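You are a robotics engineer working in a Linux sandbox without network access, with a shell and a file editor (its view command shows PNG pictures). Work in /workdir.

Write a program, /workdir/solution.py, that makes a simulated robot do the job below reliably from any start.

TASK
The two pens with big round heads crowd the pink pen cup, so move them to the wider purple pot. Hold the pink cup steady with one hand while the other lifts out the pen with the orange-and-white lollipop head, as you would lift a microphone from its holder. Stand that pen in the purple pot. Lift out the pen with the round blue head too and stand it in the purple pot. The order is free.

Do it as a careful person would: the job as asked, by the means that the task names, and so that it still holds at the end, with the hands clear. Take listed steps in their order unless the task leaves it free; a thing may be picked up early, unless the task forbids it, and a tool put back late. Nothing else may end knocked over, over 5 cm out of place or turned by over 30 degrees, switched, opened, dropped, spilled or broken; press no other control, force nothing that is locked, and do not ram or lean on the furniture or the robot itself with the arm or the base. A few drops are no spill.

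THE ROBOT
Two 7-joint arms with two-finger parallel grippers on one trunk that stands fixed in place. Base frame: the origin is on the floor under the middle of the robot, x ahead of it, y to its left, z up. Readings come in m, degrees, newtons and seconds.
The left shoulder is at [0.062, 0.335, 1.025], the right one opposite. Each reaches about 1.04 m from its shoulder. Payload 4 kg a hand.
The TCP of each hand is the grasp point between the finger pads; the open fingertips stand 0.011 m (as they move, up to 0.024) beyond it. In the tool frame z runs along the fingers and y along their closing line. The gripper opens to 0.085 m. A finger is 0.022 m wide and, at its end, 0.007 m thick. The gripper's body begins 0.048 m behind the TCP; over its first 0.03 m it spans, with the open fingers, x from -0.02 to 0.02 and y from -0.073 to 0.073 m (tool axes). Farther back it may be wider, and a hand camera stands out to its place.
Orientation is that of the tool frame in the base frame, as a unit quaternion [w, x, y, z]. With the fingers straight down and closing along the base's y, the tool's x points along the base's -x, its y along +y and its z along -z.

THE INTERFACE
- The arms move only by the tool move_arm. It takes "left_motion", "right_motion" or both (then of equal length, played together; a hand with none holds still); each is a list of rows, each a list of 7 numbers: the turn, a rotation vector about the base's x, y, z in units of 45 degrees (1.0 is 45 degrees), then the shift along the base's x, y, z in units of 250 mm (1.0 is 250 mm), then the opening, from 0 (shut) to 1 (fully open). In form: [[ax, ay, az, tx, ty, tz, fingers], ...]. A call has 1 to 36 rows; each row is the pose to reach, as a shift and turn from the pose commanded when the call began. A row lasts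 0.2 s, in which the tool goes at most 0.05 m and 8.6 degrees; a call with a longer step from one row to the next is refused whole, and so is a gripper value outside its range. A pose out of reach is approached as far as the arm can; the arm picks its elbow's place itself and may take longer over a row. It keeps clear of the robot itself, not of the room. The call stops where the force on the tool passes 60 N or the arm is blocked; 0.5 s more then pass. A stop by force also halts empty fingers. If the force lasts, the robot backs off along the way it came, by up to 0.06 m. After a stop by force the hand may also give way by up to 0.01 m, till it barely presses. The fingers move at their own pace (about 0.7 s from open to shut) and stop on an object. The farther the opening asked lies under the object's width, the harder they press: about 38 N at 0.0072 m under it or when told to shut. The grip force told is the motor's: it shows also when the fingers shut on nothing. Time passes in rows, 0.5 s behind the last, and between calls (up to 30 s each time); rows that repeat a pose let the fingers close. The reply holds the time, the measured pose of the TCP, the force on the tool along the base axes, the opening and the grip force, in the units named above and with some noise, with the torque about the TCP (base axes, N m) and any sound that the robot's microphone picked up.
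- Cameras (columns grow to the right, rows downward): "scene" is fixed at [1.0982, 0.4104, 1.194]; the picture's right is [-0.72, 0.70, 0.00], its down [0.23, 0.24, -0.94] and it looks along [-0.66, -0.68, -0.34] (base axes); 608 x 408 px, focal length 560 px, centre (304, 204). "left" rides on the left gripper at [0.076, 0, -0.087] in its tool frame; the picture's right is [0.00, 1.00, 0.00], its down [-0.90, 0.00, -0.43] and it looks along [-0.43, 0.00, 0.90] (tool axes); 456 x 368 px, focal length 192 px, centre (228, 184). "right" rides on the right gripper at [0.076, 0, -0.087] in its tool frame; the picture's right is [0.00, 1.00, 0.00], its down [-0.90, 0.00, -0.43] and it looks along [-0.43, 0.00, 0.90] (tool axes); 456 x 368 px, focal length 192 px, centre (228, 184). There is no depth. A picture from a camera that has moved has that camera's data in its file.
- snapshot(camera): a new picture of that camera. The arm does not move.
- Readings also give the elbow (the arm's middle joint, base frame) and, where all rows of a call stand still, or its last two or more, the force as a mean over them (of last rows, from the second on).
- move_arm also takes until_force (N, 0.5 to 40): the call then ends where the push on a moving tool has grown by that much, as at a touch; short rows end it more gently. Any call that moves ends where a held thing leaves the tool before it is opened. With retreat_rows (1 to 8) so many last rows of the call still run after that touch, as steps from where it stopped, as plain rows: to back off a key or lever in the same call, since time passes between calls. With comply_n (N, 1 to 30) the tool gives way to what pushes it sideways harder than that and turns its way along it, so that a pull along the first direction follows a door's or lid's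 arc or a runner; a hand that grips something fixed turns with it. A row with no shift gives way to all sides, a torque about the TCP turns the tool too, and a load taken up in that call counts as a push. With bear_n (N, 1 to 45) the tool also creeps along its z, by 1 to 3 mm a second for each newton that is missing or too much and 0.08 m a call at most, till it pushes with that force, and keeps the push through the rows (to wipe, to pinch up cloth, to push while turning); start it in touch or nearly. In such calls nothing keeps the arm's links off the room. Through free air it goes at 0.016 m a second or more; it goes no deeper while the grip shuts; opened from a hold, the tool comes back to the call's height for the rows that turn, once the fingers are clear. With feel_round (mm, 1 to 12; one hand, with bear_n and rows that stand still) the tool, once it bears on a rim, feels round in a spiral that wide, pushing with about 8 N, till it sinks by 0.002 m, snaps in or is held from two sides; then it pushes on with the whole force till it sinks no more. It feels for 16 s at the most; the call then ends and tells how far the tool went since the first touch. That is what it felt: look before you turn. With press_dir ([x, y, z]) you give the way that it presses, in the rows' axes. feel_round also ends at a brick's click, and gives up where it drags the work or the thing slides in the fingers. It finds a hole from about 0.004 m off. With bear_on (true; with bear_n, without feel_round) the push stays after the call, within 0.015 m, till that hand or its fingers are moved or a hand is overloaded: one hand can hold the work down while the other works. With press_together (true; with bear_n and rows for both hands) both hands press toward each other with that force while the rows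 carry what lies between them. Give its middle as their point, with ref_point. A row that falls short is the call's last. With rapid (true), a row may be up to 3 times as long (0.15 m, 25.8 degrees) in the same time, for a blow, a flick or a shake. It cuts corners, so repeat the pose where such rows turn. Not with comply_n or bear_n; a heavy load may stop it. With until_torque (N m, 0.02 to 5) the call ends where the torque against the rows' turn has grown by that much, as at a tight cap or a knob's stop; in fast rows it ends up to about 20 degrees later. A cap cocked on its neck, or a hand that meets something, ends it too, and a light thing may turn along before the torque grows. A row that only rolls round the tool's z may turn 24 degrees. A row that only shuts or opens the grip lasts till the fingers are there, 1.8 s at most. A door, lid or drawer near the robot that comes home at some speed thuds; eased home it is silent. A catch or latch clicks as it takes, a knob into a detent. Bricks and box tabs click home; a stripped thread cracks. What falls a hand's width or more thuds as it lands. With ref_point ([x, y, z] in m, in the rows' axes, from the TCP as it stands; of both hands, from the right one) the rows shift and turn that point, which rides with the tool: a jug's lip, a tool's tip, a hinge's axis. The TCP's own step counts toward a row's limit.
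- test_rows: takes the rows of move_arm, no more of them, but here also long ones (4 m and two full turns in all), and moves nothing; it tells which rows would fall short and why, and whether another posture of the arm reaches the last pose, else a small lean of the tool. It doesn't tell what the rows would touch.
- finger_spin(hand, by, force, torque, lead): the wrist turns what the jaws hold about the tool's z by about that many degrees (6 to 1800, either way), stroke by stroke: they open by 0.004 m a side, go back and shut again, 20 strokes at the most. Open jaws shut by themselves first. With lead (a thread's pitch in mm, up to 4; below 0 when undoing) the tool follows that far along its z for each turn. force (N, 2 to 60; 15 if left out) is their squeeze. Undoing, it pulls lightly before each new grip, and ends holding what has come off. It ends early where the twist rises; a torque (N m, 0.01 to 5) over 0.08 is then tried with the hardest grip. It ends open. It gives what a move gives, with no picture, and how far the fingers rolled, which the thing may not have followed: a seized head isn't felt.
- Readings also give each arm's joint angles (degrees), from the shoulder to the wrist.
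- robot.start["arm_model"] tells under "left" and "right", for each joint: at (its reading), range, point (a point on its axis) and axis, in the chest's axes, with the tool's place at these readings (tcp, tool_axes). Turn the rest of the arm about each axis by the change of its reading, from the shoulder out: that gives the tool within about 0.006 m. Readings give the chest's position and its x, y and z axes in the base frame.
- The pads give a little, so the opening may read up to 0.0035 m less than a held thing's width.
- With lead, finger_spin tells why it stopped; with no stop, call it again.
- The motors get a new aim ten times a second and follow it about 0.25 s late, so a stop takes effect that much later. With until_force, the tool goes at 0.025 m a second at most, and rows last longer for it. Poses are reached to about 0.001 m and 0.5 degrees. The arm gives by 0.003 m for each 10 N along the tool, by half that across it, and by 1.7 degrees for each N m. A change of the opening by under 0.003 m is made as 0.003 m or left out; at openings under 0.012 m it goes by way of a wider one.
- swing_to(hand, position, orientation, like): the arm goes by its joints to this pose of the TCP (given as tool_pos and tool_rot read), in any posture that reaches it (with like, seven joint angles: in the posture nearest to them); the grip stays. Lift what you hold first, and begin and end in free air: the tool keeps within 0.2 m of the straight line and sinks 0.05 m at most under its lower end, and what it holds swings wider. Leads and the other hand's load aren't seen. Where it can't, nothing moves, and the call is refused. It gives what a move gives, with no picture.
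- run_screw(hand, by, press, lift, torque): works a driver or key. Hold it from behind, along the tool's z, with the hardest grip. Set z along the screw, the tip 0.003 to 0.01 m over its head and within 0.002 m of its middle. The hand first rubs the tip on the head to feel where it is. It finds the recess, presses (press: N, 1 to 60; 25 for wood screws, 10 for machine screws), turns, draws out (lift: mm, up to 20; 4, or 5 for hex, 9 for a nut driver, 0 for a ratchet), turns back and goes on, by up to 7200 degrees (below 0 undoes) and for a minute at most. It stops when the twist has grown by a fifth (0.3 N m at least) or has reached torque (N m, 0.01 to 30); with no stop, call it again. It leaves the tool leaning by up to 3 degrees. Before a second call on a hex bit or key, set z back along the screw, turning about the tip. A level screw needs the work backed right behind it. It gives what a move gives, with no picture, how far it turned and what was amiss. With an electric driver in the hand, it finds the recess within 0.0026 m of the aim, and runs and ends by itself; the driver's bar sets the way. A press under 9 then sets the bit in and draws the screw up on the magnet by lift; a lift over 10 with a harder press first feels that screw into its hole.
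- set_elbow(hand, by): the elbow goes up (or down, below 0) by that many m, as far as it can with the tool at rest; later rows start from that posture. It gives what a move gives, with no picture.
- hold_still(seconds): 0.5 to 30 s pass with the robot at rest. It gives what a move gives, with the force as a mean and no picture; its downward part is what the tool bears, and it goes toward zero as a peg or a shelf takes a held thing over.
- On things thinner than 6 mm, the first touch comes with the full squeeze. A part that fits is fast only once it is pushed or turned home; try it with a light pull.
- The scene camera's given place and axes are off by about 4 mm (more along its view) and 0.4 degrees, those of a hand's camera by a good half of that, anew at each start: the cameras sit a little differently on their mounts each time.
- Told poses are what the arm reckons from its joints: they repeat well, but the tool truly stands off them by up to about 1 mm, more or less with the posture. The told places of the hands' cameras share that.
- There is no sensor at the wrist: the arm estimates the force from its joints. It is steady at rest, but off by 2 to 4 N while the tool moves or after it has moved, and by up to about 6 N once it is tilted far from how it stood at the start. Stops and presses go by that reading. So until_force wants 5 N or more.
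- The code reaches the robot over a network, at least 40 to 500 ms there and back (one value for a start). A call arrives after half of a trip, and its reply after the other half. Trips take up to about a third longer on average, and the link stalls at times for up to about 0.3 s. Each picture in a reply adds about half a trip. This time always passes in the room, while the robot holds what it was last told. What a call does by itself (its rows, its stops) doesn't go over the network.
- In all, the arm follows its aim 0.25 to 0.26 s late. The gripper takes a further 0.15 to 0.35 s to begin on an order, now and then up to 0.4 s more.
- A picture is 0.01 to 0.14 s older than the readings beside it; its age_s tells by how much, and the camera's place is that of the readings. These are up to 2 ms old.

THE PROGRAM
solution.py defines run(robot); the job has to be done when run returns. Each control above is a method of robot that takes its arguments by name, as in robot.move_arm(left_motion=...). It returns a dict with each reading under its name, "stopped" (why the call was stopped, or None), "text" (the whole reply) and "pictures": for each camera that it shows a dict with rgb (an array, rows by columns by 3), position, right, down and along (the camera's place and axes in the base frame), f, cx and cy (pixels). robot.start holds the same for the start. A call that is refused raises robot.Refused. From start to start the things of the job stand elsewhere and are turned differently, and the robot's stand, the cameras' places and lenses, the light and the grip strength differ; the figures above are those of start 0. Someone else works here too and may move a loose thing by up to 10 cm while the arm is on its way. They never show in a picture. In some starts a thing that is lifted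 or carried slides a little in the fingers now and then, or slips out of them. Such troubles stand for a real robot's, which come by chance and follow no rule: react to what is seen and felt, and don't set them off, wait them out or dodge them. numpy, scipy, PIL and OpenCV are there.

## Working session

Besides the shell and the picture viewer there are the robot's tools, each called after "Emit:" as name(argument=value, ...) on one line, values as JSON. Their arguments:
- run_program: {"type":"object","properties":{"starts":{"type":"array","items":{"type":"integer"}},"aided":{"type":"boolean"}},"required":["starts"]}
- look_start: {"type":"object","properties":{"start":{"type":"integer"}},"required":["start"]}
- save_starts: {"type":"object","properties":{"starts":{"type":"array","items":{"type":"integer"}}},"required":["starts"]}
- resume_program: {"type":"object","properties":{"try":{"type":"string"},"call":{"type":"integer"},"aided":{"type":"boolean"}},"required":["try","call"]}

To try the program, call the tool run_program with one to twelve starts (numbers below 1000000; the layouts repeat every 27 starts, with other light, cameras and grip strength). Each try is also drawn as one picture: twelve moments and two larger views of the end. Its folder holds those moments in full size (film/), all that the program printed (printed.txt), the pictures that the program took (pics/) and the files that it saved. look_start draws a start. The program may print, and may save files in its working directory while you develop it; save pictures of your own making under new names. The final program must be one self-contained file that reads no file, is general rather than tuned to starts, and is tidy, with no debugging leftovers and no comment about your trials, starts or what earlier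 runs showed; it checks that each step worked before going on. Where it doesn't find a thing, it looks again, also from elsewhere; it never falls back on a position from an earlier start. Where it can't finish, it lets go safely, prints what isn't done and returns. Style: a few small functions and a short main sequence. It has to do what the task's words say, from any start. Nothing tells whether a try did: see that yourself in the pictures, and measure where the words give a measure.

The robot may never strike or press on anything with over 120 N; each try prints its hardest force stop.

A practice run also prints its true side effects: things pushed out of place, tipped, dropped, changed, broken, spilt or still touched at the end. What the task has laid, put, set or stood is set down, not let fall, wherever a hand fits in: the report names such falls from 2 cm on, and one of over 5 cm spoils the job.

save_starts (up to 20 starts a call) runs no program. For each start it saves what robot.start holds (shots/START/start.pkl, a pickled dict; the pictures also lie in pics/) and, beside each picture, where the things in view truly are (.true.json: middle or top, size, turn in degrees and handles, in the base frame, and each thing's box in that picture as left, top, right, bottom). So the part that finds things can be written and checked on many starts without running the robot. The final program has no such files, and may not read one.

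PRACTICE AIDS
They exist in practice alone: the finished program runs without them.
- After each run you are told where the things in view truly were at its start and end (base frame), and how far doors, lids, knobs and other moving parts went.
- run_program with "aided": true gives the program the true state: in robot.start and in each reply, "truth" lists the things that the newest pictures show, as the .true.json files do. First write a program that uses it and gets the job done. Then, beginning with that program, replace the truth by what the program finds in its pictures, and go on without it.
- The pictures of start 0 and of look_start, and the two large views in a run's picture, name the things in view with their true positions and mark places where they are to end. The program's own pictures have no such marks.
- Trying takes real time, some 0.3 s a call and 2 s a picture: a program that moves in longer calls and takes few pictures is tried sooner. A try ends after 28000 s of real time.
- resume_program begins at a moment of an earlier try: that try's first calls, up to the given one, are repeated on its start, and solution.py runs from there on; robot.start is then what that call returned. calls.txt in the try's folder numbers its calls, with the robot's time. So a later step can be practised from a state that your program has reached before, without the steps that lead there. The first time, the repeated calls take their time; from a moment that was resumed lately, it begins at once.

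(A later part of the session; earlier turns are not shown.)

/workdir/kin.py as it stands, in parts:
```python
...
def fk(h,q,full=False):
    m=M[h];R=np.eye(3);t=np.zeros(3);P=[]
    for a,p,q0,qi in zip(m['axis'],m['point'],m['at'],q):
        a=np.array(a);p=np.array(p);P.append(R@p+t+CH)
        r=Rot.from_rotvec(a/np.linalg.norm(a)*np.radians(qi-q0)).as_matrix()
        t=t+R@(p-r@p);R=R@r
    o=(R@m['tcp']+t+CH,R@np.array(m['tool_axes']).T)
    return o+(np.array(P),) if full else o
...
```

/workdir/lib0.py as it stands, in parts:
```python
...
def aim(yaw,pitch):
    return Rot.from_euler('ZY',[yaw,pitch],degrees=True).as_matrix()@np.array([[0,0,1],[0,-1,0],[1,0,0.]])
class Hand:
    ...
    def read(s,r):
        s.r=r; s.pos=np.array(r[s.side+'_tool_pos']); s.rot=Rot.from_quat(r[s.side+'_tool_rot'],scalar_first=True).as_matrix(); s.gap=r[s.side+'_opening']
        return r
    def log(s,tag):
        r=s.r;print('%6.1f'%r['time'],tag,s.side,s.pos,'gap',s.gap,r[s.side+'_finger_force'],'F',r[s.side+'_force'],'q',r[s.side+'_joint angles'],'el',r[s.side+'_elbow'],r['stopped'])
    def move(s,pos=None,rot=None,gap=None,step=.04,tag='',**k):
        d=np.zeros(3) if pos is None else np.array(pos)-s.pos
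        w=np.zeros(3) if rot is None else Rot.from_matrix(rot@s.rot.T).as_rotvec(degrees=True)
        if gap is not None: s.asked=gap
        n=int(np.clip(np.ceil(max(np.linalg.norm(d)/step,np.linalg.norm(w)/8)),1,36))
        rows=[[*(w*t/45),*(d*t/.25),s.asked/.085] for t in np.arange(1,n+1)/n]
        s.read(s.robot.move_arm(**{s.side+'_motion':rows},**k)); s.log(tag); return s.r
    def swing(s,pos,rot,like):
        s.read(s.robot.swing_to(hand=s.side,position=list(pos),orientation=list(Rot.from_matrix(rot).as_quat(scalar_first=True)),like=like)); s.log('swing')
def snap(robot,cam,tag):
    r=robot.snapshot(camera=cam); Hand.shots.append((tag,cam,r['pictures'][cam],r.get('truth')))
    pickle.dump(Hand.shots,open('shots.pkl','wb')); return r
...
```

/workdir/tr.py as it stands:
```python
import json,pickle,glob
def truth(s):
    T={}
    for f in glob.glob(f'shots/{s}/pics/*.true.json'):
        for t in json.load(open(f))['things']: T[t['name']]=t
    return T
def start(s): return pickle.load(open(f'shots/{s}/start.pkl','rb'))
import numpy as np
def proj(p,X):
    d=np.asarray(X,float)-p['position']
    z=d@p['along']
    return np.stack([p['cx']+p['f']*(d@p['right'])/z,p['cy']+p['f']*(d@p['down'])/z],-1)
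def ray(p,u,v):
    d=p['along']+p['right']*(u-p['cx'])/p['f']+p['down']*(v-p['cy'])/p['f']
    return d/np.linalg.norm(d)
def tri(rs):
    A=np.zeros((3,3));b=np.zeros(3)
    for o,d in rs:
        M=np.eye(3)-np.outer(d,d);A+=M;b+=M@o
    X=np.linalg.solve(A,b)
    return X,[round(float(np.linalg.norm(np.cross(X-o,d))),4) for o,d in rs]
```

View /workdir/pics/z.png

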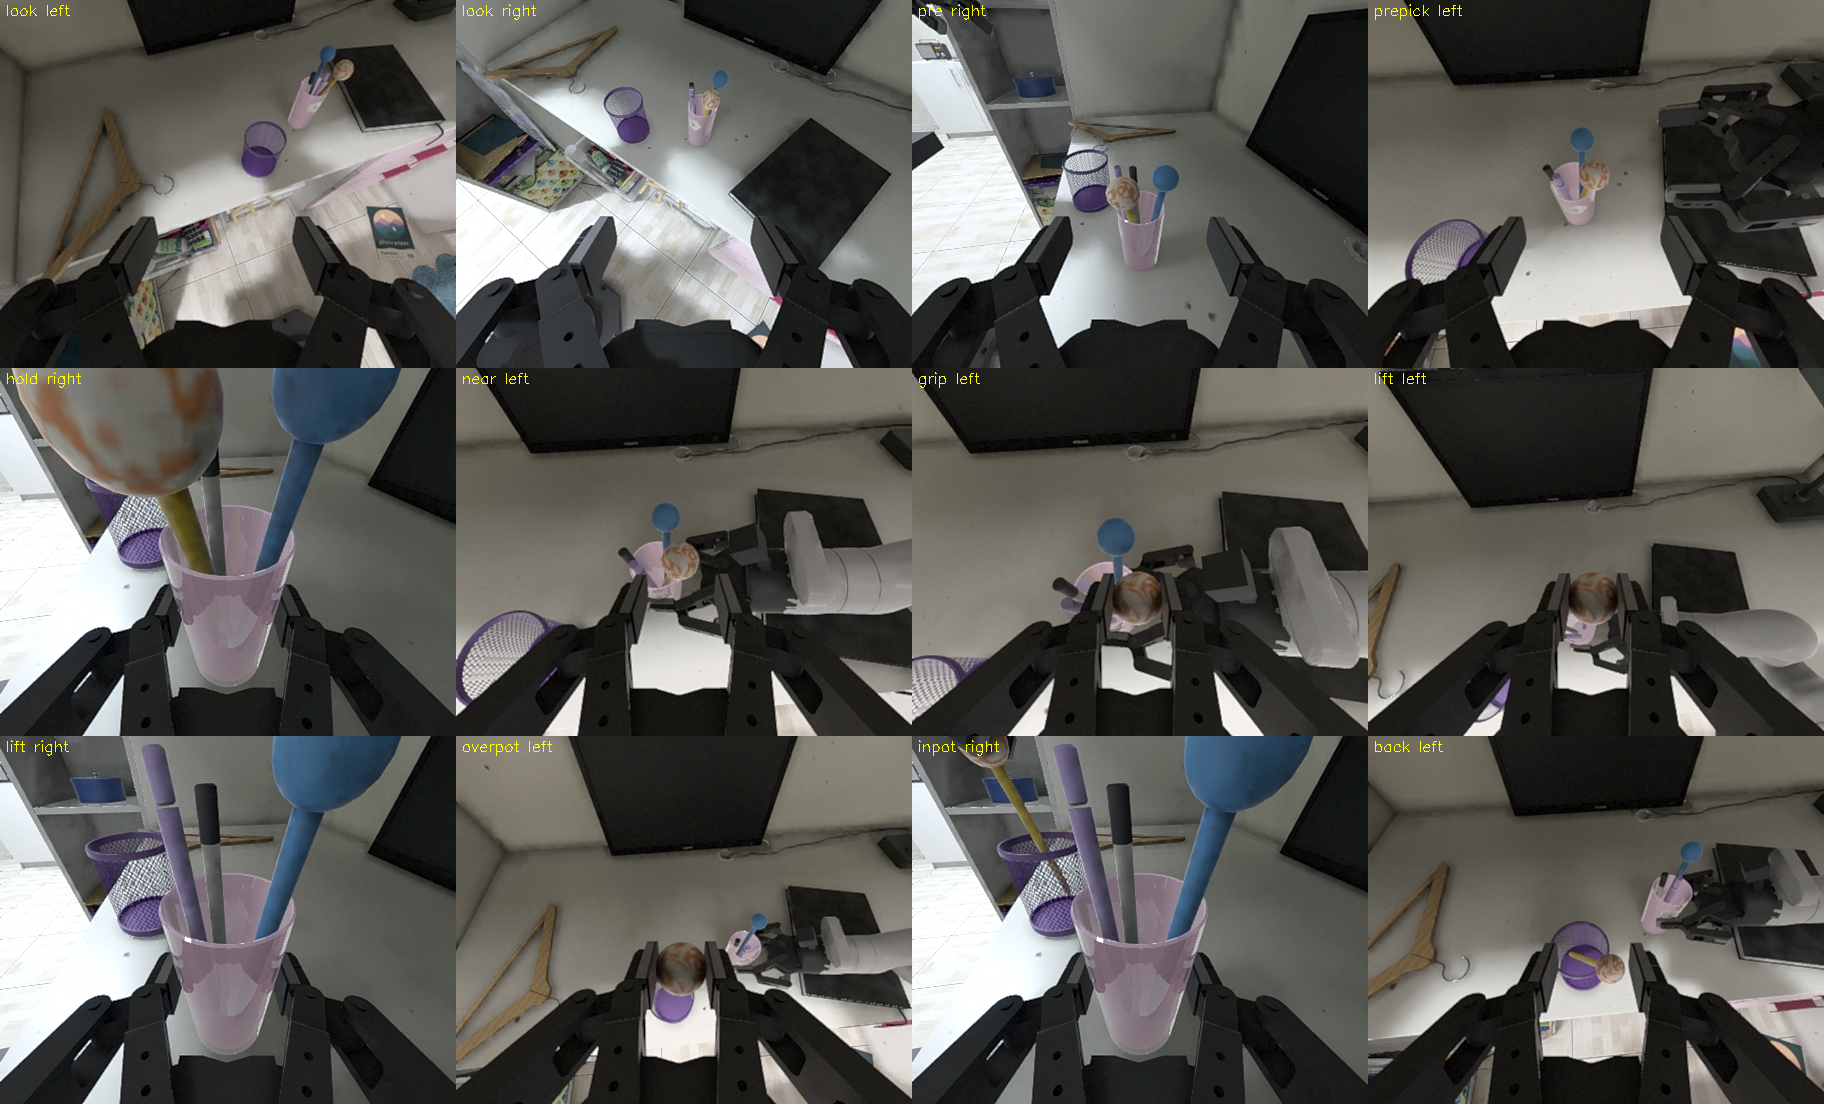

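```bash
cd /workdir; cat lib0.py > solution.py; cat >> solution.py <<'E'
def run(robot):
    L,R=Hand(robot,'left'),Hand(robot,'right')
    L.log('start');R.log('start')
    R.read(robot.set_elbow(hand='right',by=-.1)); R.log('elbow'); print(R.r['text'][:200])
    # map: right camera looking left/up from several places
    for p,y,pt in [((.55,-.25,1.1),80,0),((.55,-.25,1.2),85,-30),((.35,-.2,1.15),80,-25),((.66,-.1,1.15),90,-25)]:
        R.move(p,aim(y,pt)); snap(robot,'right','map')
    for like in ([10.5,8.4,-8.6,124.7,1.2,-1.1,.5],[80,30,60,120,-30,10,0],[-20,45,-60,120,30,30,0]):
        try: L.swing((.55,.16,1.02),aim(-20,42),like); print(L.r['text'][:300].split('time')[0])
        except robot.Refused as e: print('refused',like,e)
    try: L.swing((.75,.25,.70),aim(-20,42),L.r['left_joint angles'])
    except robot.Refused as e: print('refused into desk',e)
E
```

```text
(no output)
```

Emit:
run_program(starts=[16], aided=true)

```text
start 16: the program ran to its end; ended at 22 s after 13 calls; force stops 0; side effects: none; picture: runs/005_start16/film.png
truly, at the start (base frame, m): pink pen cup middle [0.8, -0.08, 0.784], turned -90.0 degrees; lollipop pen middle [0.79, -0.093, 0.817], turned -93.0 degrees; pen pot middle [0.99, 0.035, 0.779], turned -139.0 degrees; blue topper pen middle [0.815, -0.091, 0.818], turned -91.0 degrees; lilac pen middle [0.784, -0.072, 0.813], turned -90.0 degrees; bookmark ribbon middle [0.643, -0.413, 0.716]; white pen middle [0.797, -0.063, 0.807], turned -90.0 degrees
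truly, at the end (base frame, m): pink pen cup middle [0.8, -0.08, 0.784], turned -90.0 degrees; lollipop pen middle [0.79, -0.093, 0.817], turned -93.0 degrees; pen pot middle [0.99, 0.035, 0.779], turned -139.0 degrees; blue topper pen middle [0.815, -0.091, 0.818], turned -91.0 degrees; lilac pen middle [0.784, -0.072, 0.813], turned -90.0 degrees; white pen middle [0.797, -0.063, 0.807], turned -90.0 degrees
   0.0 start left [0.4459 0.1141 1.0898] gap 0.0851 0.1 F [0.0, 0.0, 0.0] q [164.2, -47.9, 79.6, 78.6, 49.2, 105.3, 107.4] el [0.359, 0.4038, 1.311] None
   0.0 start right [ 0.4207 -0.1866  1.0192] gap 0.0851 0.0 F [0.0, 0.0, 0.0] q [-9.0, 16.7, -39.7, 96.2, 11.2, 71.0, 146.8] el [0.1739, -0.355, 1.429] None
   2.8 elbow right [ 0.4204 -0.1862  1.0192] gap 0.0851 0.0 F [2.0, -0.6, 0.8] q [-28.8, 45.1, -95.2, 95.7, 44.9, 89.5, 111.0] el [0.3119, -0.4819, 1.3259] None
time: 2.8
left_tool_pos: [0.4458, 0.1141, 1.0898]
left_tool_rot: [0.0, 0.0, 1.0, -0.001]
left_force: [0.3, -0.1, -0.3]
left_ft_torque: [0.02, 0.07, 0.02]
left_opening: 0.0851
left_finger_force: 0.1
le
   6.8  right [ 0.5507 -0.2506  1.1001] gap 0.0851 0.0 F [1.3, -3.8, 1.5] q [-64.7, 84.9, -95.0, 94.5, -1.6, 50.1, 84.0] el [0.228, -0.714, 1.0679] None
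   9.0  right [ 0.5504 -0.2504  1.1995] gap 0.0851 0.1 F [0.3, -4.0, 2.2] q [-56.0, 102.5, -108.3, 93.3, -11.6, 48.1, 90.9] el [0.279, -0.679, 0.9399] None
  11.6  right [ 0.3493 -0.1991  1.1501] gap 0.0851 0.0 F [1.9, -4.2, 1.6] q [-75.5, 109.3, -102.5, 137.0, -8.0, 19.5, 94.2] el [0.147, -0.7199, 0.8919] None
  14.7  right [ 0.6598 -0.0999  1.1508] gap 0.0851 0.0 F [1.0, -3.4, 1.6] q [-31.0, 100.2, -105.7, 68.7, -7.8, 54.5, 95.2] el [0.409, -0.555, 0.9561] None
  17.1 swing left [0.4443 0.1176 1.098 ] gap 0.0851 0.1 F [0.8, -0.7, -1.6] q [160.3, -46.9, 77.2, 80.5, 48.0, 102.4, 104.2] el [0.349, 0.4231, 1.3169] stopped (left hand): the arm was blocked (forearm on something outside); the commanded pose is now the measured one

  18.8 swing left [0.4452 0.1198 1.0976] gap 0.0851 0.0 F [0.7, -0.4, 0.3] q [158.7, -46.7, 76.6, 81.7, 47.8, 100.9, 102.5] el [0.3449, 0.43, 1.318] stopped (left hand): the arm was blocked (forearm on something outside); the commanded pose is now the measured one

  20.4 swing left [0.4421 0.1215 1.098 ] gap 0.0851 0.0 F [1.4, -0.3, -2.1] q [156.8, -46.5, 75.5, 83.1, 47.0, 99.4, 100.7] el [0.3411, 0.4388, 1.3189] stopped (left hand): the arm was blocked (forearm on something outside); the commanded pose is now the measured one

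  22.2 swing left [0.4454 0.1241 1.0982] gap 0.0851 0.0 F [-0.1, -0.9, -0.8] q [155.8, -45.9, 75.8, 83.6, 47.0, 98.4, 98.6] el [0.3359, 0.443, 1.3219] stopped (left hand): the arm was blocked (forearm on something outside); the commanded pose is now the measured one
```

```bash
cd /workdir; python3 -c "
import pickle,numpy as np,cv2
from PIL import Image
S=pickle.load(open('runs/005_start16/shots.pkl','rb'))
ims=[]
for t,c,p,_ in S:
        im=(255*(p['rgb']/255.)**.7).astype('uint8');ims.append(cv2.resize(im[:280],None,fx=2,fy=2,interpolation=cv2.INTER_CUBIC))
Image.fromarray(np.vstack([np.hstack(ims[i*2:i*2+2]) for i in range(2)])).save('pics/z.png')
"
```

```text
(no output)
```

View /workdir/pics/z.png

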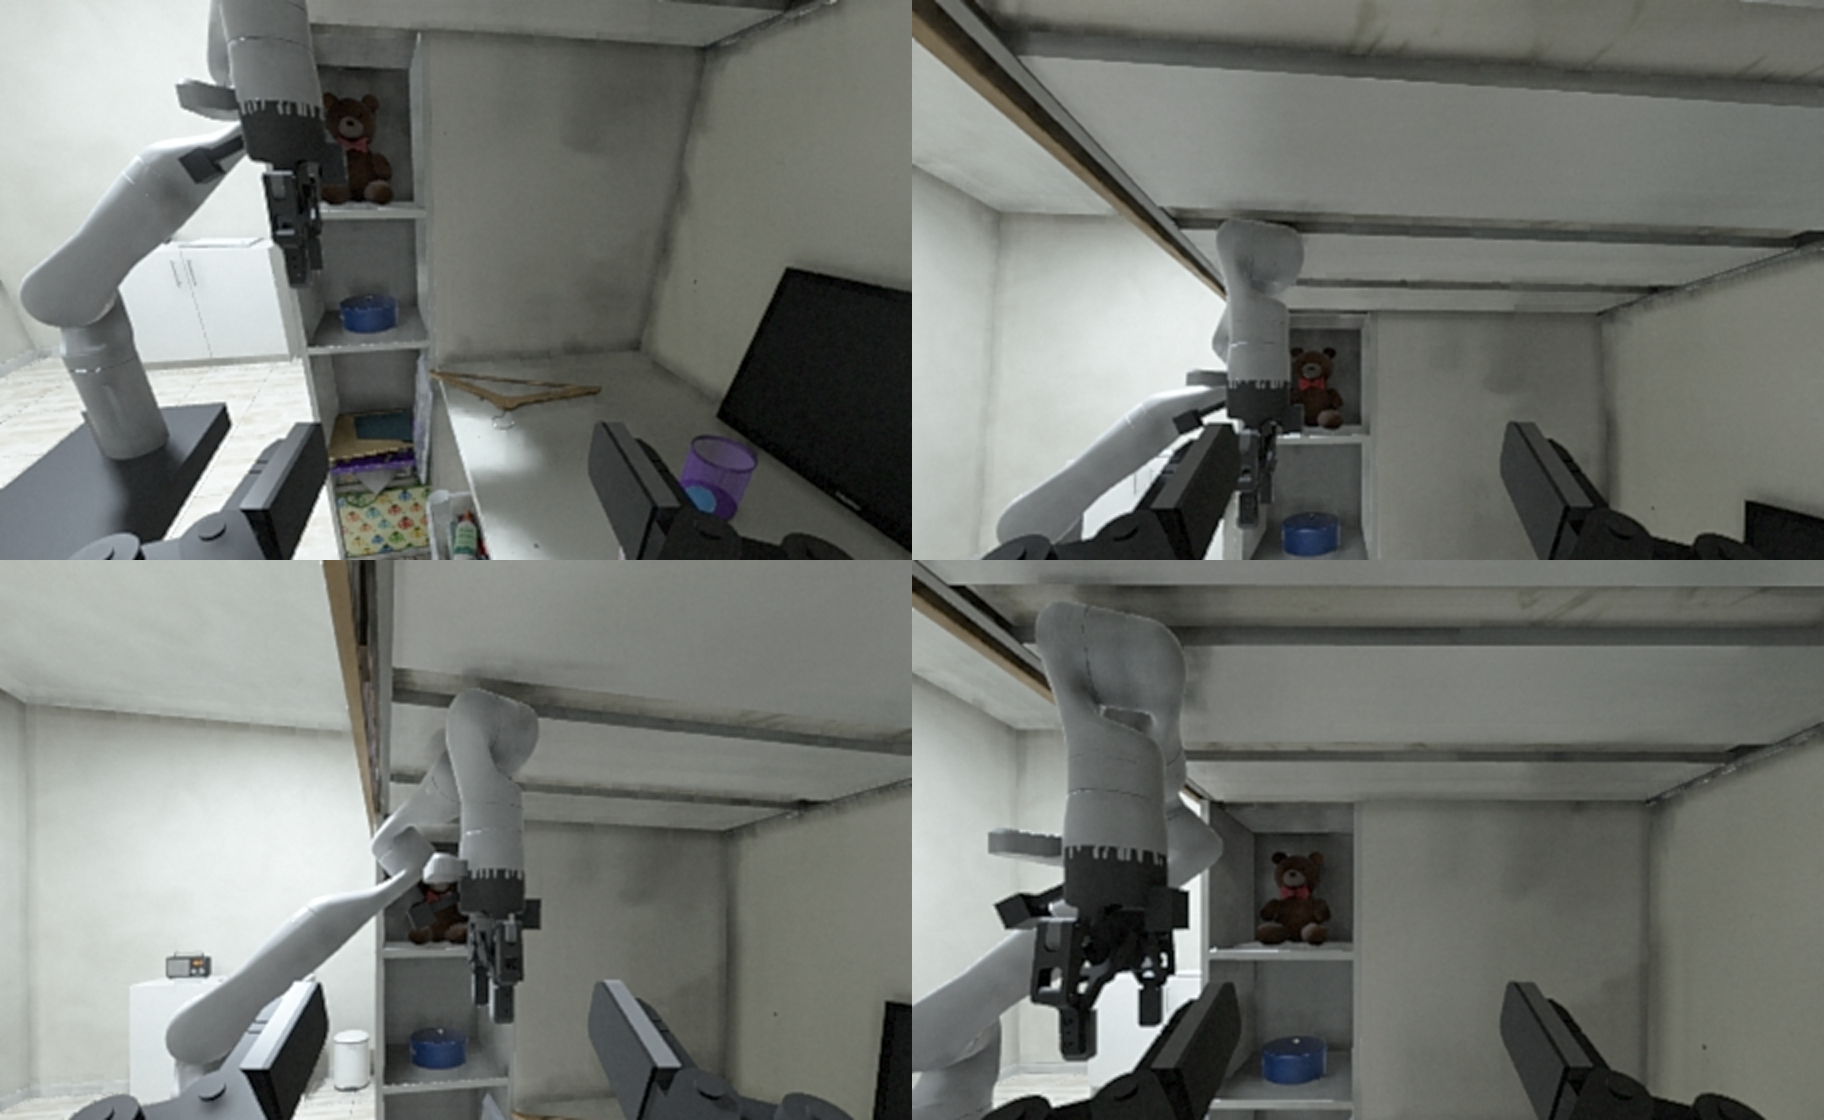

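```bash
cd /workdir; python3 -c "
from tr import *
np.set_printoptions(precision=3,suppress=True)
S=[s[2] for s in pickle.load(open('runs/005_start16/shots.pkl','rb'))]
c=np.array([.8,-.08,0])
def r(U,V):
    i=int(U>=912)+2*int(V>=560);p=S[i];return p['position']-c,ray(p,(U%912)/2,(V%560)/2)
T=lambda *o: tri([r(*x) for x in o])
print('teddy shelf right front',T((426,209),(1370,436),(1354,950)))
print('teddy shelf left front',T((383,944),(1209,953)))
print('top right of shelf',T((420,32),(1375,311),(1358,801)))
print('post top',T((376,816),(1203,800)))
print('back corner top',T((705,47),(1598,313),(727,830),(1648,801)))
print('slat1 end',T((1660,288),(803,802),(1742,746)),'slat2 front',T((1180,228),(393,702),(1035,643)))
def line(*o):
    A=[];b=[]
    for x in o:
        p,d=r(*x);n=np.array([-d[2],d[0]]);n/=np.linalg.norm(n);A.append(n);b.append(n@p[[0,2]])
    x=np.linalg.lstsq(np.array(A),np.array(b),rcond=None)[0];return x,np.array(A)@x-b
print('board outer',line((913,37),(1150,236),(324,562),(362,770),(913,610),(1050,706)))
print('board inner',line((930,2),(1160,226),(349,562),(370,770),(913,590),(1050,690)))
"
```

```text
teddy shelf right front (array([-0.172,  0.682,  1.127]), [0.0013, 0.0018, 0.0014])
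teddy shelf left front (array([-0.479,  0.68 ,  1.13 ]), [0.0095, 0.0095])
top right of shelf (array([-0.165,  0.687,  1.443]), [0.0068, 0.0063, 0.0011])
post top (array([-0.496,  0.691,  1.442]), [0.0037, 0.0037])
back corner top (array([0.432, 0.666, 1.442]), [0.002, 0.0009, 0.0021, 0.0024])
slat1 end (array([0.431, 0.468, 1.457]), [0.0037, 0.0025, 0.0045]) slat2 front (array([-0.466,  0.241,  1.451]), [0.0039, 0.0019, 0.0025])
board outer (array([-0.513,  1.438]), array([ 0.   ,  0.004, -0.002,  0.001, -0.001, -0.003]))
board inner (array([-0.498,  1.448]), array([ 0.005,  0.005, -0.001, -0.001, -0.005, -0.004]))
```

Emit:
save_starts(starts=[200,201,202,203,204,205,206,207,208,209,210,211,212,213,214,215,216,217,218,219])

```text
shots/200: start.pkl, pics/000_scene.true.json, pics/000_right.true.json, pics/000_left.true.json
shots/201: start.pkl, pics/000_scene.true.json, pics/000_right.true.json, pics/000_left.true.json
shots/202: start.pkl, pics/000_scene.true.json, pics/000_right.true.json, pics/000_left.true.json
shots/203: start.pkl, pics/000_scene.true.json, pics/000_right.true.json, pics/000_left.true.json
shots/204: start.pkl, pics/000_scene.true.json, pics/000_right.true.json, pics/000_left.true.json
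shots/205: start.pkl, pics/000_scene.true.json, pics/000_right.true.json, pics/000_left.true.json
shots/206: start.pkl, pics/000_scene.true.json, pics/000_right.true.json, pics/000_left.true.json
shots/207: start.pkl, pics/000_scene.true.json, pics/000_right.true.json, pics/000_left.true.json
shots/208: start.pkl, pics/000_scene.true.json, pics/000_right.true.json, pics/000_left.true.json
shots/209: start.pkl, pics/000_scene.true.json, pics/000_right.true.json, pics/000_left.true.json
shots/210: start.pkl, pics/000_scene.true.json, pics/000_right.true.json, pics/000_left.true.json
shots/211: start.pkl, pics/000_scene.true.json, pics/000_right.true.json, pics/000_left.true.json
shots/212: start.pkl, pics/000_scene.true.json, pics/000_right.true.json, pics/000_left.true.json
shots/213: start.pkl, pics/000_scene.true.json, pics/000_right.true.json, pics/000_left.true.json
shots/214: start.pkl, pics/000_scene.true.json, pics/000_right.true.json, pics/000_left.true.json
shots/215: start.pkl, pics/000_scene.true.json, pics/000_right.true.json, pics/000_left.true.json
shots/216: start.pkl, pics/000_scene.true.json, pics/000_right.true.json, pics/000_left.true.json
shots/217: start.pkl, pics/000_scene.true.json, pics/000_right.true.json, pics/000_left.true.json
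shots/218: start.pkl, pics/000_scene.true.json, pics/000_right.true.json, pics/000_left.true.json
shots/219: start.pkl, pics/000_scene.true.json, pics/000_right.true.json, pics/000_left.true.json
```

Emit:
save_starts(starts=[220,221,222,223,224,225,226,227,228,229,230,231,232,233,234,235,236,237,238,239])

```text
shots/220: start.pkl, pics/000_scene.true.json, pics/000_right.true.json, pics/000_left.true.json
shots/221: start.pkl, pics/000_scene.true.json, pics/000_right.true.json, pics/000_left.true.json
shots/222: start.pkl, pics/000_scene.true.json, pics/000_right.true.json, pics/000_left.true.json
shots/223: start.pkl, pics/000_scene.true.json, pics/000_right.true.json, pics/000_left.true.json
shots/224: start.pkl, pics/000_scene.true.json, pics/000_right.true.json, pics/000_left.true.json
shots/225: start.pkl, pics/000_scene.true.json, pics/000_right.true.json, pics/000_left.true.json
shots/226: start.pkl, pics/000_scene.true.json, pics/000_right.true.json, pics/000_left.true.json
shots/227: start.pkl, pics/000_scene.true.json, pics/000_right.true.json, pics/000_left.true.json
shots/228: start.pkl, pics/000_scene.true.json, pics/000_right.true.json, pics/000_left.true.json
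shots/229: start.pkl, pics/000_scene.true.json, pics/000_right.true.json, pics/000_left.true.json
shots/230: start.pkl, pics/000_scene.true.json, pics/000_right.true.json, pics/000_left.true.json
shots/231: start.pkl, pics/000_scene.true.json, pics/000_right.true.json, pics/000_left.true.json
shots/232: start.pkl, pics/000_scene.true.json, pics/000_right.true.json, pics/000_left.true.json
shots/233: start.pkl, pics/000_scene.true.json, pics/000_right.true.json, pics/000_left.true.json
shots/234: start.pkl, pics/000_scene.true.json, pics/000_right.true.json, pics/000_left.true.json
shots/235: start.pkl, pics/000_scene.true.json, pics/000_right.true.json, pics/000_left.true.json
shots/236: start.pkl, pics/000_scene.true.json, pics/000_right.true.json, pics/000_left.true.json
shots/237: start.pkl, pics/000_scene.true.json, pics/000_right.true.json, pics/000_left.true.json
shots/238: start.pkl, pics/000_scene.true.json, pics/000_right.true.json, pics/000_left.true.json
shots/239: start.pkl, pics/000_scene.true.json, pics/000_right.true.json, pics/000_left.true.json
```

Emit:
save_starts(starts=[240,241,242,243,244,245,246,247,248,249,250,251,252,253,254,255,256,257,258,259])

```text
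shots/240: start.pkl, pics/000_scene.true.json, pics/000_right.true.json, pics/000_left.true.json
shots/241: start.pkl, pics/000_scene.true.json, pics/000_right.true.json, pics/000_left.true.json
shots/242: start.pkl, pics/000_scene.true.json, pics/000_right.true.json, pics/000_left.true.json
shots/243: start.pkl, pics/000_scene.true.json, pics/000_right.true.json, pics/000_left.true.json
shots/244: start.pkl, pics/000_scene.true.json, pics/000_right.true.json, pics/000_left.true.json
shots/245: start.pkl, pics/000_scene.true.json, pics/000_right.true.json, pics/000_left.true.json
shots/246: start.pkl, pics/000_scene.true.json, pics/000_right.true.json, pics/000_left.true.json
shots/247: start.pkl, pics/000_scene.true.json, pics/000_right.true.json, pics/000_left.true.json
shots/248: start.pkl, pics/000_scene.true.json, pics/000_right.true.json, pics/000_left.true.json
shots/249: start.pkl, pics/000_scene.true.json, pics/000_right.true.json, pics/000_left.true.json
shots/250: start.pkl, pics/000_scene.true.json, pics/000_right.true.json, pics/000_left.true.json
shots/251: start.pkl, pics/000_scene.true.json, pics/000_right.true.json, pics/000_left.true.json
shots/252: start.pkl, pics/000_scene.true.json, pics/000_right.true.json, pics/000_left.true.json
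shots/253: start.pkl, pics/000_scene.true.json, pics/000_right.true.json, pics/000_left.true.json
shots/254: start.pkl, pics/000_scene.true.json, pics/000_right.true.json, pics/000_left.true.json
shots/255: start.pkl, pics/000_scene.true.json, pics/000_right.true.json, pics/000_left.true.json
shots/256: start.pkl, pics/000_scene.true.json, pics/000_right.true.json, pics/000_left.true.json
shots/257: start.pkl, pics/000_scene.true.json, pics/000_right.true.json, pics/000_left.true.json
shots/258: start.pkl, pics/000_scene.true.json, pics/000_right.true.json, pics/000_left.true.json
shots/259: start.pkl, pics/000_scene.true.json, pics/000_right.true.json, pics/000_left.true.json
```

```bash
cd /workdir; python3 -c "
from tr import *
import os,collections
np.set_printoptions(precision=3,suppress=True)
S=sorted(map(int,os.listdir('shots')))
D={s:{k:v for k,v in start(s).items() if k!='pictures'} for s in S}
for s in S: D[s]['cup']=np.array(truth(s%27)['pink pen cup']['centre']); D[s]['pot']=np.array(truth(s%27)['pen pot']['centre'])
pickle.dump(D,open('postures.pkl','wb'))
for h in ('left','right'):
    C=collections.defaultdict(list)
    for s in S:
        q=D[s][h+'_joint angles'];C[('flip' if q[1]<0 else 'norm','q3+' if q[2]>0 else 'q3-','wflip' if q[5]<0 else '', 'q7-' if q[6]<0 else '')].append(s)
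    for k,v in C.items():
        Q=np.array([D[s][h+'_joint angles'] for s in v]);print(h,k,len(v),v[:9],Q.min(0),Q.max(0))
    P=np.array([D[s][h+'_tool_pos'] for s in S]);print(P.min(0),P.max(0))
print([s for s in S if 'pen pot' in truth(s) and np.abs(np.array(truth(s)['pen pot']['centre'])-D[s]['pot']).max()>.002])
"
```

```text
left ('norm', 'q3-', '', '') 78 [0, 1, 3, 4, 5, 6, 8, 9, 10] [ -32.7    9.5 -106.6   54.2    0.9   69.    98.3] [ 32.5  58.5  -4.6 103.   57.8 103.9 150.4]
left ('norm', 'q3+', '', 'q7-') 5 [2, 31, 219, 224, 240] [  53.2   26.3   63.2   82.3  -32.8   83.1 -175.3] [  77.4   33.    84.9   90.9  -24.6   92.9 -168.9]
left ('norm', 'q3+', '', '') 5 [7, 25, 216, 222, 233] [ 31.4  12.    9.   80.9 -11.5  70.  144.6] [ 53.9  24.5  30.7  98.7  -2.   79.6 172.1]
left ('norm', 'q3+', 'wflip', 'q7-') 2 [15, 242] [ 60.3  21.3  46.2  83.8 157.9 -82.5 -13.8] [ 69.7  24.5  63.7  86.6 164.6 -81.3  -5.1]
left ('flip', 'q3+', '', '') 2 [16, 254] [159.7 -47.9  79.6  78.6  44.4  89.9 107.4] [164.2 -45.4 100.8  79.5  49.2 105.3 125.3]
left ('flip', 'q3-', '', 'q7-') 6 [19, 206, 208, 226, 245, 256] [-110.4  -50.4  -82.4   79.4  -51.7   95.3 -171.5] [ -92.   -40.6  -68.7   89.4  -40.2  109.  -145.3]
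left ('flip', 'q3+', 'wflip', 'q7-') 1 [248] [ 148.7  -43.    91.    80.9 -136.6  -95.8  -51.8] [ 148.7  -43.    91.    80.9 -136.6  -95.8  -51.8]
[0.349 0.069 1.018] [0.567 0.245 1.09 ]
right ('norm', 'q3-', '', '') 69 [0, 2, 3, 4, 7, 8, 9, 10, 11] [ -54.1    0.4 -103.5   74.4    0.1   68.1  106.6] [ 30.6  50.2  -6.9 111.4  48.6  95.9 152.8]
right ('flip', 'q3+', '', '') 26 [1, 5, 6, 12, 13, 17, 19, 21, 22] [125.6 -53.6  72.2  81.2  36.5  86.7 113.6] [150.2 -36.5  89.  106.4  51.6 102.6 137.7]
right ('norm', 'q3+', '', 'q7-') 4 [14, 27, 229, 249] [  24.5   24.8   60.3   80.8  -31.7   81.1 -169.9] [  51.2   35.1   78.3   93.2  -21.6   83.8 -140.1]
[ 0.322 -0.432  1.018] [ 0.541 -0.108  1.087]
[]
```

```bash
cd /workdir; python3 -c "
from tr import *
np.set_printoptions(precision=3,suppress=True)
def off(s):
    c=truth(s)['pink pen cup']['centre']; return np.array([c[0],c[1],0])
def P(s,u,v,z,rel=True):
    p=start(s)['pictures']['scene'];d=ray(p,u,v);return p['position']+d*(z-p['position'][2])/d[2]-(off(s) if rel else 0)
zb=1.025-.285
print('right base',P(0,404,199,zb,0),'mast foot',P(0,563,223,zb,0),P(18,79,215,zb,0),'left base',P(18,210,184,zb,0),'beam corners',P(0,332,198,zb,0),P(18,271,178,zb,0),P(18,240,168,zb,0))
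print('desk right front',P(19,568,240,.73),P(11,510,250,.73),'right back',P(19,400,205,.73),'desk front', P(19,300,380,.73),P(11,200,378,.73),P(14,250,365,.73))
print('notebook',P(19,420,310,.75),P(19,478,288,.75),P(19,376,247,.75),P(14,346,348,.75),P(14,450,262,.75))
import os
for s in sorted(map(int,os.listdir('shots'))):
    p=start(s)['pictures']['scene'];uv=proj(p,[0,0,1.4])
    if (np.array([0,0,1.4])-p['position'])@p['along']>0 and 0<uv[0]<608 and 0<uv[1]<408: print(s,uv)
"
```

```text
right base [ 0.014 -0.354  0.74 ] mast foot [-0.105 -0.015  0.74 ] [-0.064  0.016  0.74 ] left base [0.057 0.337 0.74 ] beam corners [ 0.136 -0.482  0.74 ] [0.168 0.463 0.74 ] [0.043 0.485 0.74 ]
desk right front [-0.144 -0.842  0.73 ] [-0.091 -0.796  0.73 ] right back [ 0.364 -0.836  0.73 ] desk front [-0.081  0.093  0.73 ] [-0.132  0.374  0.73 ] [-0.161 -0.02   0.73 ]
notebook [-0.106 -0.193  0.75 ] [-0.137 -0.355  0.75 ] [ 0.151 -0.414  0.75 ] [-0.075 -0.137  0.75 ] [ 0.214 -0.205  0.75 ]
8 [34.702 22.768]
41 [33.357 92.821]
212 [ 12.443 171.256]
217 [90.791 89.988]
```

```bash
cd /workdir; python3 -c "
from tr import *
from PIL import Image
import cv2
ims=[]
for s in (41,217):
    p=start(s)['pictures']['scene'];im=p['rgb'].copy()
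    for z in np.arange(.74,1.7,.1): cv2.circle(im,tuple(proj(p,[-.07,0,z]).astype(int).tolist()),2,(255,0,0))
    ims.append(im)
Image.fromarray(np.hstack(ims)).save('pics/z.png')
"
```

```text
(no output)
```

View /workdir/pics/z.png

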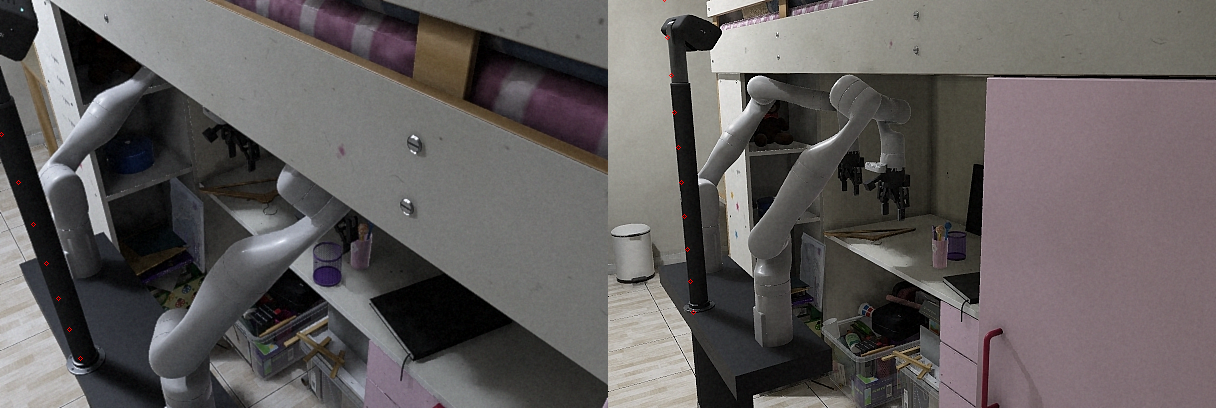

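```bash
cd /workdir; mkdir -p src; cat > src/a_head.py <<'E'
"""Move the two big-headed pens from the pink cup to the purple pot.

The right hand holds the cup while the left hand takes each pen by its head.
All places come from the hand cameras. Lengths are in m, angles in degrees.
"""
import itertools
from collections import namedtuple

import cv2
import numpy as np
from scipy.ndimage import map_coordinates
from scipy.spatial.transform import Rotation

UP = np.array([0.0, 0.0, 1.0])
OPEN = 0.085
UPPER_ARM, FOREARM, HAND = 0.421, 0.314, 0.309
# Working postures: elbow low and outward, hand camera on top and facing the desk.
READY = {"left": np.array([-12.0, 53.0, -80.0, 102.0, 5.0, 76.0, 76.0]),
         "right": np.array([-45.0, 60.0, -85.0, 100.0, 15.0, 35.0, 60.0])}
# Boxes (two corners) that the arms keep out of, wherever the robot stands at the desk.
BED = [[0.185, -2, 1.435], [2, 2, 3]]
KEEP_OUT = [[[0.185, 0.55, 0], [2, 2, 3]],             # shelves
            [[0.15, -2, 0], [2, -0.79, 3]],            # wardrobe
            [[0.52, -2, 0], [2, 2, 0.92]],             # desk with its things
            [[0.95, -2, 0], [2, 2, 3]],                # monitor and lamp
            [[-0.2, -0.5, 0], [0.18, 0.5, 0.78]],      # trunk
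            [[-0.1, -0.04, 0], [-0.02, 0.04, 3]],      # mast
            [[-0.1, -0.08, 1.48], [0.07, 0.08, 3]],    # head
            [[0, 0.27, 0], [0.12, 0.4, 1.09]],         # shoulders
            [[0, -0.4, 0], [0.12, -0.27, 1.09]]]


class Trouble(Exception):
    """A step did not work."""


# ---------------------------------------------------------------- geometry

def unit(v):
    return v / np.linalg.norm(v, axis=-1, keepdims=True)


def aim(yaw, pitch):
    """Tool axes with the fingers toward yaw, dipped by pitch, and the camera on top."""
    level = np.array([[0, 0, 1], [0, -1, 0], [1, 0, 0]])
    return Rotation.from_euler("ZY", [yaw, pitch], degrees=True).as_matrix() @ level


def box_distance(points, boxes):
    """Signed distance from each point to the nearest of the boxes."""
    boxes = np.asarray(boxes, float)
    past = np.abs(points[..., None, :] - boxes.mean(1)) - np.abs(boxes[:, 1] - boxes[:, 0]) / 2
    return (np.linalg.norm(np.maximum(past, 0), axis=-1) + np.minimum(past.max(-1), 0)).min(-1)


E
cat > src/b_plan.py <<'E'
# ---------------------------------------------------------------- postures

BALL_RADII = np.array([0.06, 0.06, 0.085, 0.06, 0.06, 0.065, 0.05, 0.085, 0.08])


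def kinematics(model, chest, angles):
    """For rows of joint angles: the TCP, the tool axes and the centres of balls round the arm."""
    turn, shift, joints = np.tile(np.eye(3), (len(angles), 1, 1)), chest, []
    for axis, point, change in zip(model["axis"], model["point"], (angles - model["at"]).T):
        joints.append(turn @ point + shift)
        turn = turn @ Rotation.from_rotvec(np.outer(change, axis), degrees=True).as_matrix()
        shift = joints[-1] - turn @ point
    tcp, rot = turn @ model["tcp"] + shift, turn @ np.transpose(model["tool_axes"])
    shoulder, elbow, wrist = joints[1::2]
    balls = ([shoulder + t * (elbow - shoulder) for t in (0.5, 0.75, 1)]
             + [elbow + t * (wrist - elbow) for t in (0.33, 0.67, 1)]
             + [tcp + rot @ p for p in ([0, 0, -0.22], [0.02, 0, -0.13], [0, 0, -0.04])])
    return tcp, rot, np.stack(balls, 1)


def room_to_spare(balls, boxes, other_arm):
    """Per ball, the gap to the room, the other arm and (for the hand) its own upper arm."""
    def gap(a, b, radii):
        return (np.linalg.norm(a[:, :, None] - b[:, None], axis=-1) - radii).min(-1) - 0.02
    spare = np.minimum(box_distance(balls, boxes), gap(balls, other_arm, BALL_RADII))
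    spare[:, 6:] = np.minimum(spare[:, 6:], gap(balls[:, 6:], balls[:, :3], BALL_RADII[:3]))
    return spare - BALL_RADII


def joint_path(start, goal, limits, is_free, rng):
    """Waypoints from start to goal by two random trees that grow together, or None."""
    slack = np.array([120, 25, 150, 30, 40, 40, 10])
    low = np.maximum(np.minimum(start, goal) - slack, limits[:, 0])
    high = np.minimum(np.maximum(start, goal) + slack, limits[:, 1])
    weight = np.array([1, 2, 0.6, 0.6, 0.2, 0.3, 0.1])
    trees = [[[start]], [[goal]]]

    def nearest(tree, posture):
        ends = np.array([branch[-1] for branch in tree])
        return tree[np.linalg.norm((ends - posture) * weight, axis=1).argmin()]

    for turn in range(3000):
        side, sample = turn % 2, rng.uniform(low, high)
        branch = nearest(trees[side], sample)
        new = branch[-1] + rng.uniform(0.1, 0.6) * (sample - branch[-1])
        if is_free(branch[-1], new):
            trees[side].append(branch + [new])
            first, second = nearest(trees[0], new), nearest(trees[1], new)
            if is_free(first[-1], second[-1]):
                return straightened(first + second[::-1], is_free, rng)
    return None


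def straightened(path, is_free, rng):
    """Drop waypoints, or draw them toward their neighbours, as long as the way stays free."""
    for _ in range(300):
        if len(path) < 3:
            break
        i = rng.integers(1, len(path) - 1)
        before, after = path[i - 1], path[i + 1]
        drawn = path[i] + rng.random(7) ** 2 * ((before + after) / 2 - path[i])
        if is_free(before, after):
            del path[i]
        elif is_free(before, drawn) and is_free(drawn, after):
            path[i] = drawn
    return path


def way_to_ready(arm, other, rng):
    """Joint waypoints to the working posture, or to its twin with the shoulder turned over."""
    bed = np.array(BED, float)
    if arm.elbow[2] > bed[0, 2] - 0.055:  # an elbow this high stands in front of the bed
        bed[0, 0] = max(bed[0, 0], arm.elbow[0] + 0.05)
    other_balls = other.at(other.angles)[2]

    def is_free(a, b):
        balls = arm.at(np.linspace(a, b, int(np.abs(b - a).max() / 2) + 2))[2]
        lack = np.minimum(room_to_spare(balls, [bed] + KEEP_OUT, other_balls), 0)
        return (np.diff(lack, axis=0) > -1e-5).all()

    goal = READY[arm.side]
    twin = goal * [1, -1, 1, 1, 1, 1, 1] + [180, 0, 180, 0, 0, 0, 0]
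    limits = np.array(arm.model["range"]) + [6, -6]
    for posture in (goal, twin):
        path = joint_path(arm.angles, posture, limits, is_free, rng)
        if path:
            return path
    raise Trouble(f"no free way for the {arm.side} arm")


E
cat > tplan.py <<'E'
import pickle,time,sys
exec(open('src/a_head.py').read()+open('src/b_plan.py').read())
np.set_printoptions(precision=3,suppress=True,linewidth=200)
D=pickle.load(open('postures.pkl','rb'))
class A:
    def __init__(s,d,side): s.side=side;s.model=d['arm_model'][side];s.chest=np.array(d['chest position']);s.angles=np.array(d[side+'_joint angles']);s.elbow=np.array(d[side+'_elbow'])
    def at(s,q): return kinematics(s.model,s.chest,np.atleast_2d(q))
if __name__=='__main__':
  for s in map(int,sys.argv[1:]) if sys.argv[1:] else D:
    d=D[s];L,R=A(d,'left'),A(d,'right');out=[]
    for a,o in ((R,L),(L,R)):
        t=time.time()
        try: P=way_to_ready(a,o,np.random.default_rng(0))
        except Trouble: out.append('FAIL');continue
        Q=np.vstack([np.linspace(x,y,50) for x,y in zip(P,P[1:])]);tcp,_,B=a.at(Q);c=d['cup']
        cl=box_distance(B,[[[c[0]-.515,-2,1.438],[2,2,3]],[[c[0]-.515,c[1]+.68,0],[2,2,3]]])-BALL_RADII
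        worse=(cl-np.minimum(cl[0],0)).min()
        out.append('%s n%d len%4.0f tcp%.2f %s t%4.1f %s'%(a.side[0],len(P),np.abs(np.diff(P,axis=0)).max(1).sum(),np.linalg.norm(np.diff(tcp,axis=0),axis=1).sum(),'TWIN' if P[-1][1]<0 else '',time.time()-t,'WORSE %.3f'%worse if worse<-.001 else ''));a.angles=P[-1]
    print(s,*out,flush=True)
E
python3 -c "
from kin import *
np.set_printoptions(precision=3,suppress=True)
def ik2(h,p,R,ez,q0):
    def f(q):
        a,b,P=fk(h,q,1);return np.r_[(a-p)*1000,Rot.from_matrix(b@R.T).as_rotvec()*300,(P[3,2]-ez)*300]
    q=least_squares(f,np.array(q0,float)).x;print(h,q.round(0).tolist(),fk(h,q,1)[2][[3,5]].ravel())
ik2('left',[.53,.05,1.035],aim(-10,48),1.28,[-12,53,-80,102,5,76,76])
ik2('right',[.60,-.27,1.03],aim(50,40),1.25,[-45,60,-85,100,15,35,60])
"
```

```text
left [-86.0, -52.0, -78.0, 108.0, 107.0, -52.0, -145.0] [ 0.025 -0.003  1.28   0.326  0.086  1.265]
right [-64.0, 59.0, -93.0, 104.0, 45.0, 36.0, 18.0] [ 0.208 -0.654  1.25   0.448 -0.452  1.229]
```

```bash
cd /workdir; cat >> kin.py <<'E'
def ik2(h,p,R,ez,q0):
    def f(q):
        a,b,P=fk(h,q,1);return np.r_[(a-p)*1000,Rot.from_matrix(b@R.T).as_rotvec()*300,(P[3,2]-ez)*300]
    q=least_squares(f,np.array(q0,float)).x;print(h,q.round(0).tolist(),fk(h,q,1)[2][[3,5]].ravel());return q
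def follow(h,q,p,R,n=40):
    q=np.array(q,float);p0,R0=fk(h,q);w=Rot.from_matrix(R@R0.T).as_rotvec()
    for t in np.linspace(0,1,n+1)[1:].tolist()+[1,1]:
        pt=p0+t*(np.array(p)-p0);Rt=Rot.from_rotvec(w*t).as_matrix()@R0
        def e(q): a,b=fk(h,q);return np.r_[pt-a,Rot.from_matrix(Rt@b.T).as_rotvec()]
        e0=e(q);J=np.array([(e0-e(q+.01*d))/.01 for d in np.eye(7)]).T;q=q+np.linalg.pinv(J)@e0
    return q
E
python3 -c "
from kin import *
np.set_printoptions(precision=3,suppress=True)
ik2('left',[.53,.05,1.035],aim(-10,48),1.28,[-12,53,-90,102,130,76,-60])
ik2('right',[.60,-.25,1.03],aim(40,40),1.27,[-64,60,-93,104,45,35,18])
print(follow('left',[78.9, 39.9, 59.9, 100.2, -32.5, 8.1, -6.3],[.7812,-.1211,1.0046],aim(-30,35)),[39.7, 47.7, 13.9, 66.5, -25.1, 12.6, 16.0])
print(follow('left',[10.5, 8.4, -8.6, 124.7, 1.2, -1.1, 0.5],[.6965,-.1482,.9432],aim(-5,35)),[77.1, 64.0, 63.2, 71.7, -31.9, 23.0, -28.9])
print(follow('right',[-67.8, 30.6, -78.1, 120.5, 14.5, 11.2, 24.9],[.7819,-.2323,.9117],aim(80,12)),[-29.7, 97.1, -97.1, 33.3, 21.4, 76.9, 89.3])
print(follow('right',[-28.8, 45.1, -95.2, 95.7, 44.9, 89.5, 111.0],[.55,-.25,1.1],aim(80,0)),[-64.7, 84.9, -95.0, 94.5, -1.6, 50.1, 84.0])
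"
```

```text
left [-9.0, 54.0, -99.0, 108.0, 95.0, 88.0, -93.0] [0.389 0.394 1.28  0.326 0.086 1.265]
right [-61.0, 55.0, -94.0, 111.0, 67.0, 32.0, -15.0] [ 0.212 -0.636  1.27   0.418 -0.402  1.229]
[ 39.023  47.584  12.993  66.846 -26.07   12.163  17.613] [39.7, 47.7, 13.9, 66.5, -25.1, 12.6, 16.0]
[ 77.145  64.042  63.33   71.929 -32.563  22.85  -28.088] [77.1, 64.0, 63.2, 71.7, -31.9, 23.0, -28.9]
[-30.095  97.148 -97.545  34.299  22.205  76.08   88.751] [-29.7, 97.1, -97.1, 33.3, 21.4, 76.9, 89.3]
[-64.784  85.128 -95.285  94.854  -1.188  49.663  83.643] [-64.7, 84.9, -95.0, 94.5, -1.6, 50.1, 84.0]
```

```bash
cd /workdir; python3 - <<'E'
s=open('src/a_head.py').read()
s=s.replace("[-12.0, 53.0, -80.0, 102.0, 5.0, 76.0, 76.0]","[-12.0, 54.0, -99.0, 108.0, 95.0, 86.0, -93.0]").replace("[-45.0, 60.0, -85.0, 100.0, 15.0, 35.0, 60.0]","[-61.0, 55.0, -94.0, 111.0, 67.0, 32.0, -15.0]")
open('src/a_head.py','w').write(s)
E
timeout 550 python3 tplan.py > plan.txt; grep -c . plan.txt; grep -E "TWIN|FAIL|WORSE" plan.txt; head -27 plan.txt
```

```text
99
4 r n5 len 251 tcp1.94  t 0.8 WORSE -0.001 l n6 len 237 tcp0.62  t 0.7 
16 r n4 len 167 tcp0.61  t 0.8  l n2 len 200 tcp0.16 TWIN t 3.8 
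27 r n5 len 198 tcp0.90  t 0.7 WORSE -0.010 l n2 len 211 tcp0.18  t 0.0 
31 r n4 len 159 tcp0.89  t 0.7 WORSE -0.002 l n3 len 184 tcp0.61  t 0.9 
46 r n4 len 158 tcp0.97  t 0.7 WORSE -0.003 l n2 len 223 tcp0.18  t 0.0 
248 r n2 len 150 tcp0.15  t 0.0  l n2 len 232 tcp1.35 TWIN t 2.6 
254 r n2 len 145 tcp0.14  t 0.0  l n2 len 218 tcp0.14 TWIN t 2.5 
0 r n2 len 150 tcp0.16  t 0.0  l n4 len 236 tcp0.95  t 0.9 
1 r n7 len 284 tcp1.50  t 1.1  l n6 len 270 tcp0.51  t 0.9 
2 r n2 len 150 tcp0.16  t 0.0  l n3 len 162 tcp0.58  t 0.8 
3 r n4 len 152 tcp0.44  t 0.7  l n3 len 243 tcp0.21  t 1.3 
4 r n5 len 251 tcp1.94  t 0.8 WORSE -0.001 l n6 len 237 tcp0.62  t 0.7 
5 r n7 len 295 tcp1.56  t 1.0  l n2 len 230 tcp0.16  t 0.0 
6 r n6 len 295 tcp1.63  t 1.1  l n5 len 236 tcp0.74  t 0.8 
7 r n2 len 132 tcp0.20  t 0.0  l n5 len 238 tcp0.65  t 0.9 
8 r n2 len 149 tcp0.17  t 0.0  l n2 len 219 tcp0.15  t 0.0 
9 r n2 len 154 tcp0.21  t 0.0  l n2 len 219 tcp0.13  t 0.0 
10 r n2 len 152 tcp0.19  t 0.0  l n2 len 231 tcp0.18  t 0.0 
11 r n2 len 145 tcp0.15  t 0.0  l n2 len 217 tcp0.13  t 0.0 
12 r n7 len 314 tcp1.59  t 1.2  l n2 len 232 tcp0.17  t 0.0 
13 r n7 len 316 tcp1.65  t 1.3  l n2 len 238 tcp0.19  t 0.0 
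14 r n5 len 205 tcp1.06  t 0.7  l n3 len 234 tcp0.18  t 1.2 
15 r n2 len 151 tcp0.19  t 0.0  l n5 len 256 tcp0.96  t 0.8 
16 r n4 len 167 tcp0.61  t 0.8  l n2 len 200 tcp0.16 TWIN t 3.8 
17 r n7 len 320 tcp1.83  t 1.2  l n5 len 237 tcp0.58  t 0.9 
18 r n2 len 150 tcp0.17  t 0.0  l n3 len 235 tcp0.20  t 1.3 
19 r n8 len 340 tcp2.15  t 1.1  l n8 len 329 tcp1.10  t 1.7 
20 r n4 len 209 tcp1.38  t 1.0  l n5 len 274 tcp0.94  t 0.8 
21 r n7 len 259 tcp1.76  t 0.9  l n2 len 225 tcp0.18  t 0.0 
22 r n6 len 297 tcp1.44  t 1.3  l n5 len 240 tcp0.51  t 0.8 
23 r n2 len 149 tcp0.17  t 0.0  l n2 len 235 tcp0.19  t 0.0 
24 r n5 len 300 tcp1.70  t 1.1  l n2 len 216 tcp0.12  t 0.0 
25 r n4 len 163 tcp0.84  t 0.7  l n4 len 263 tcp0.55  t 1.0 
26 r n7 len 344 tcp2.11  t 1.2  l n2 len 226 tcp0.15  t 0.0 
```

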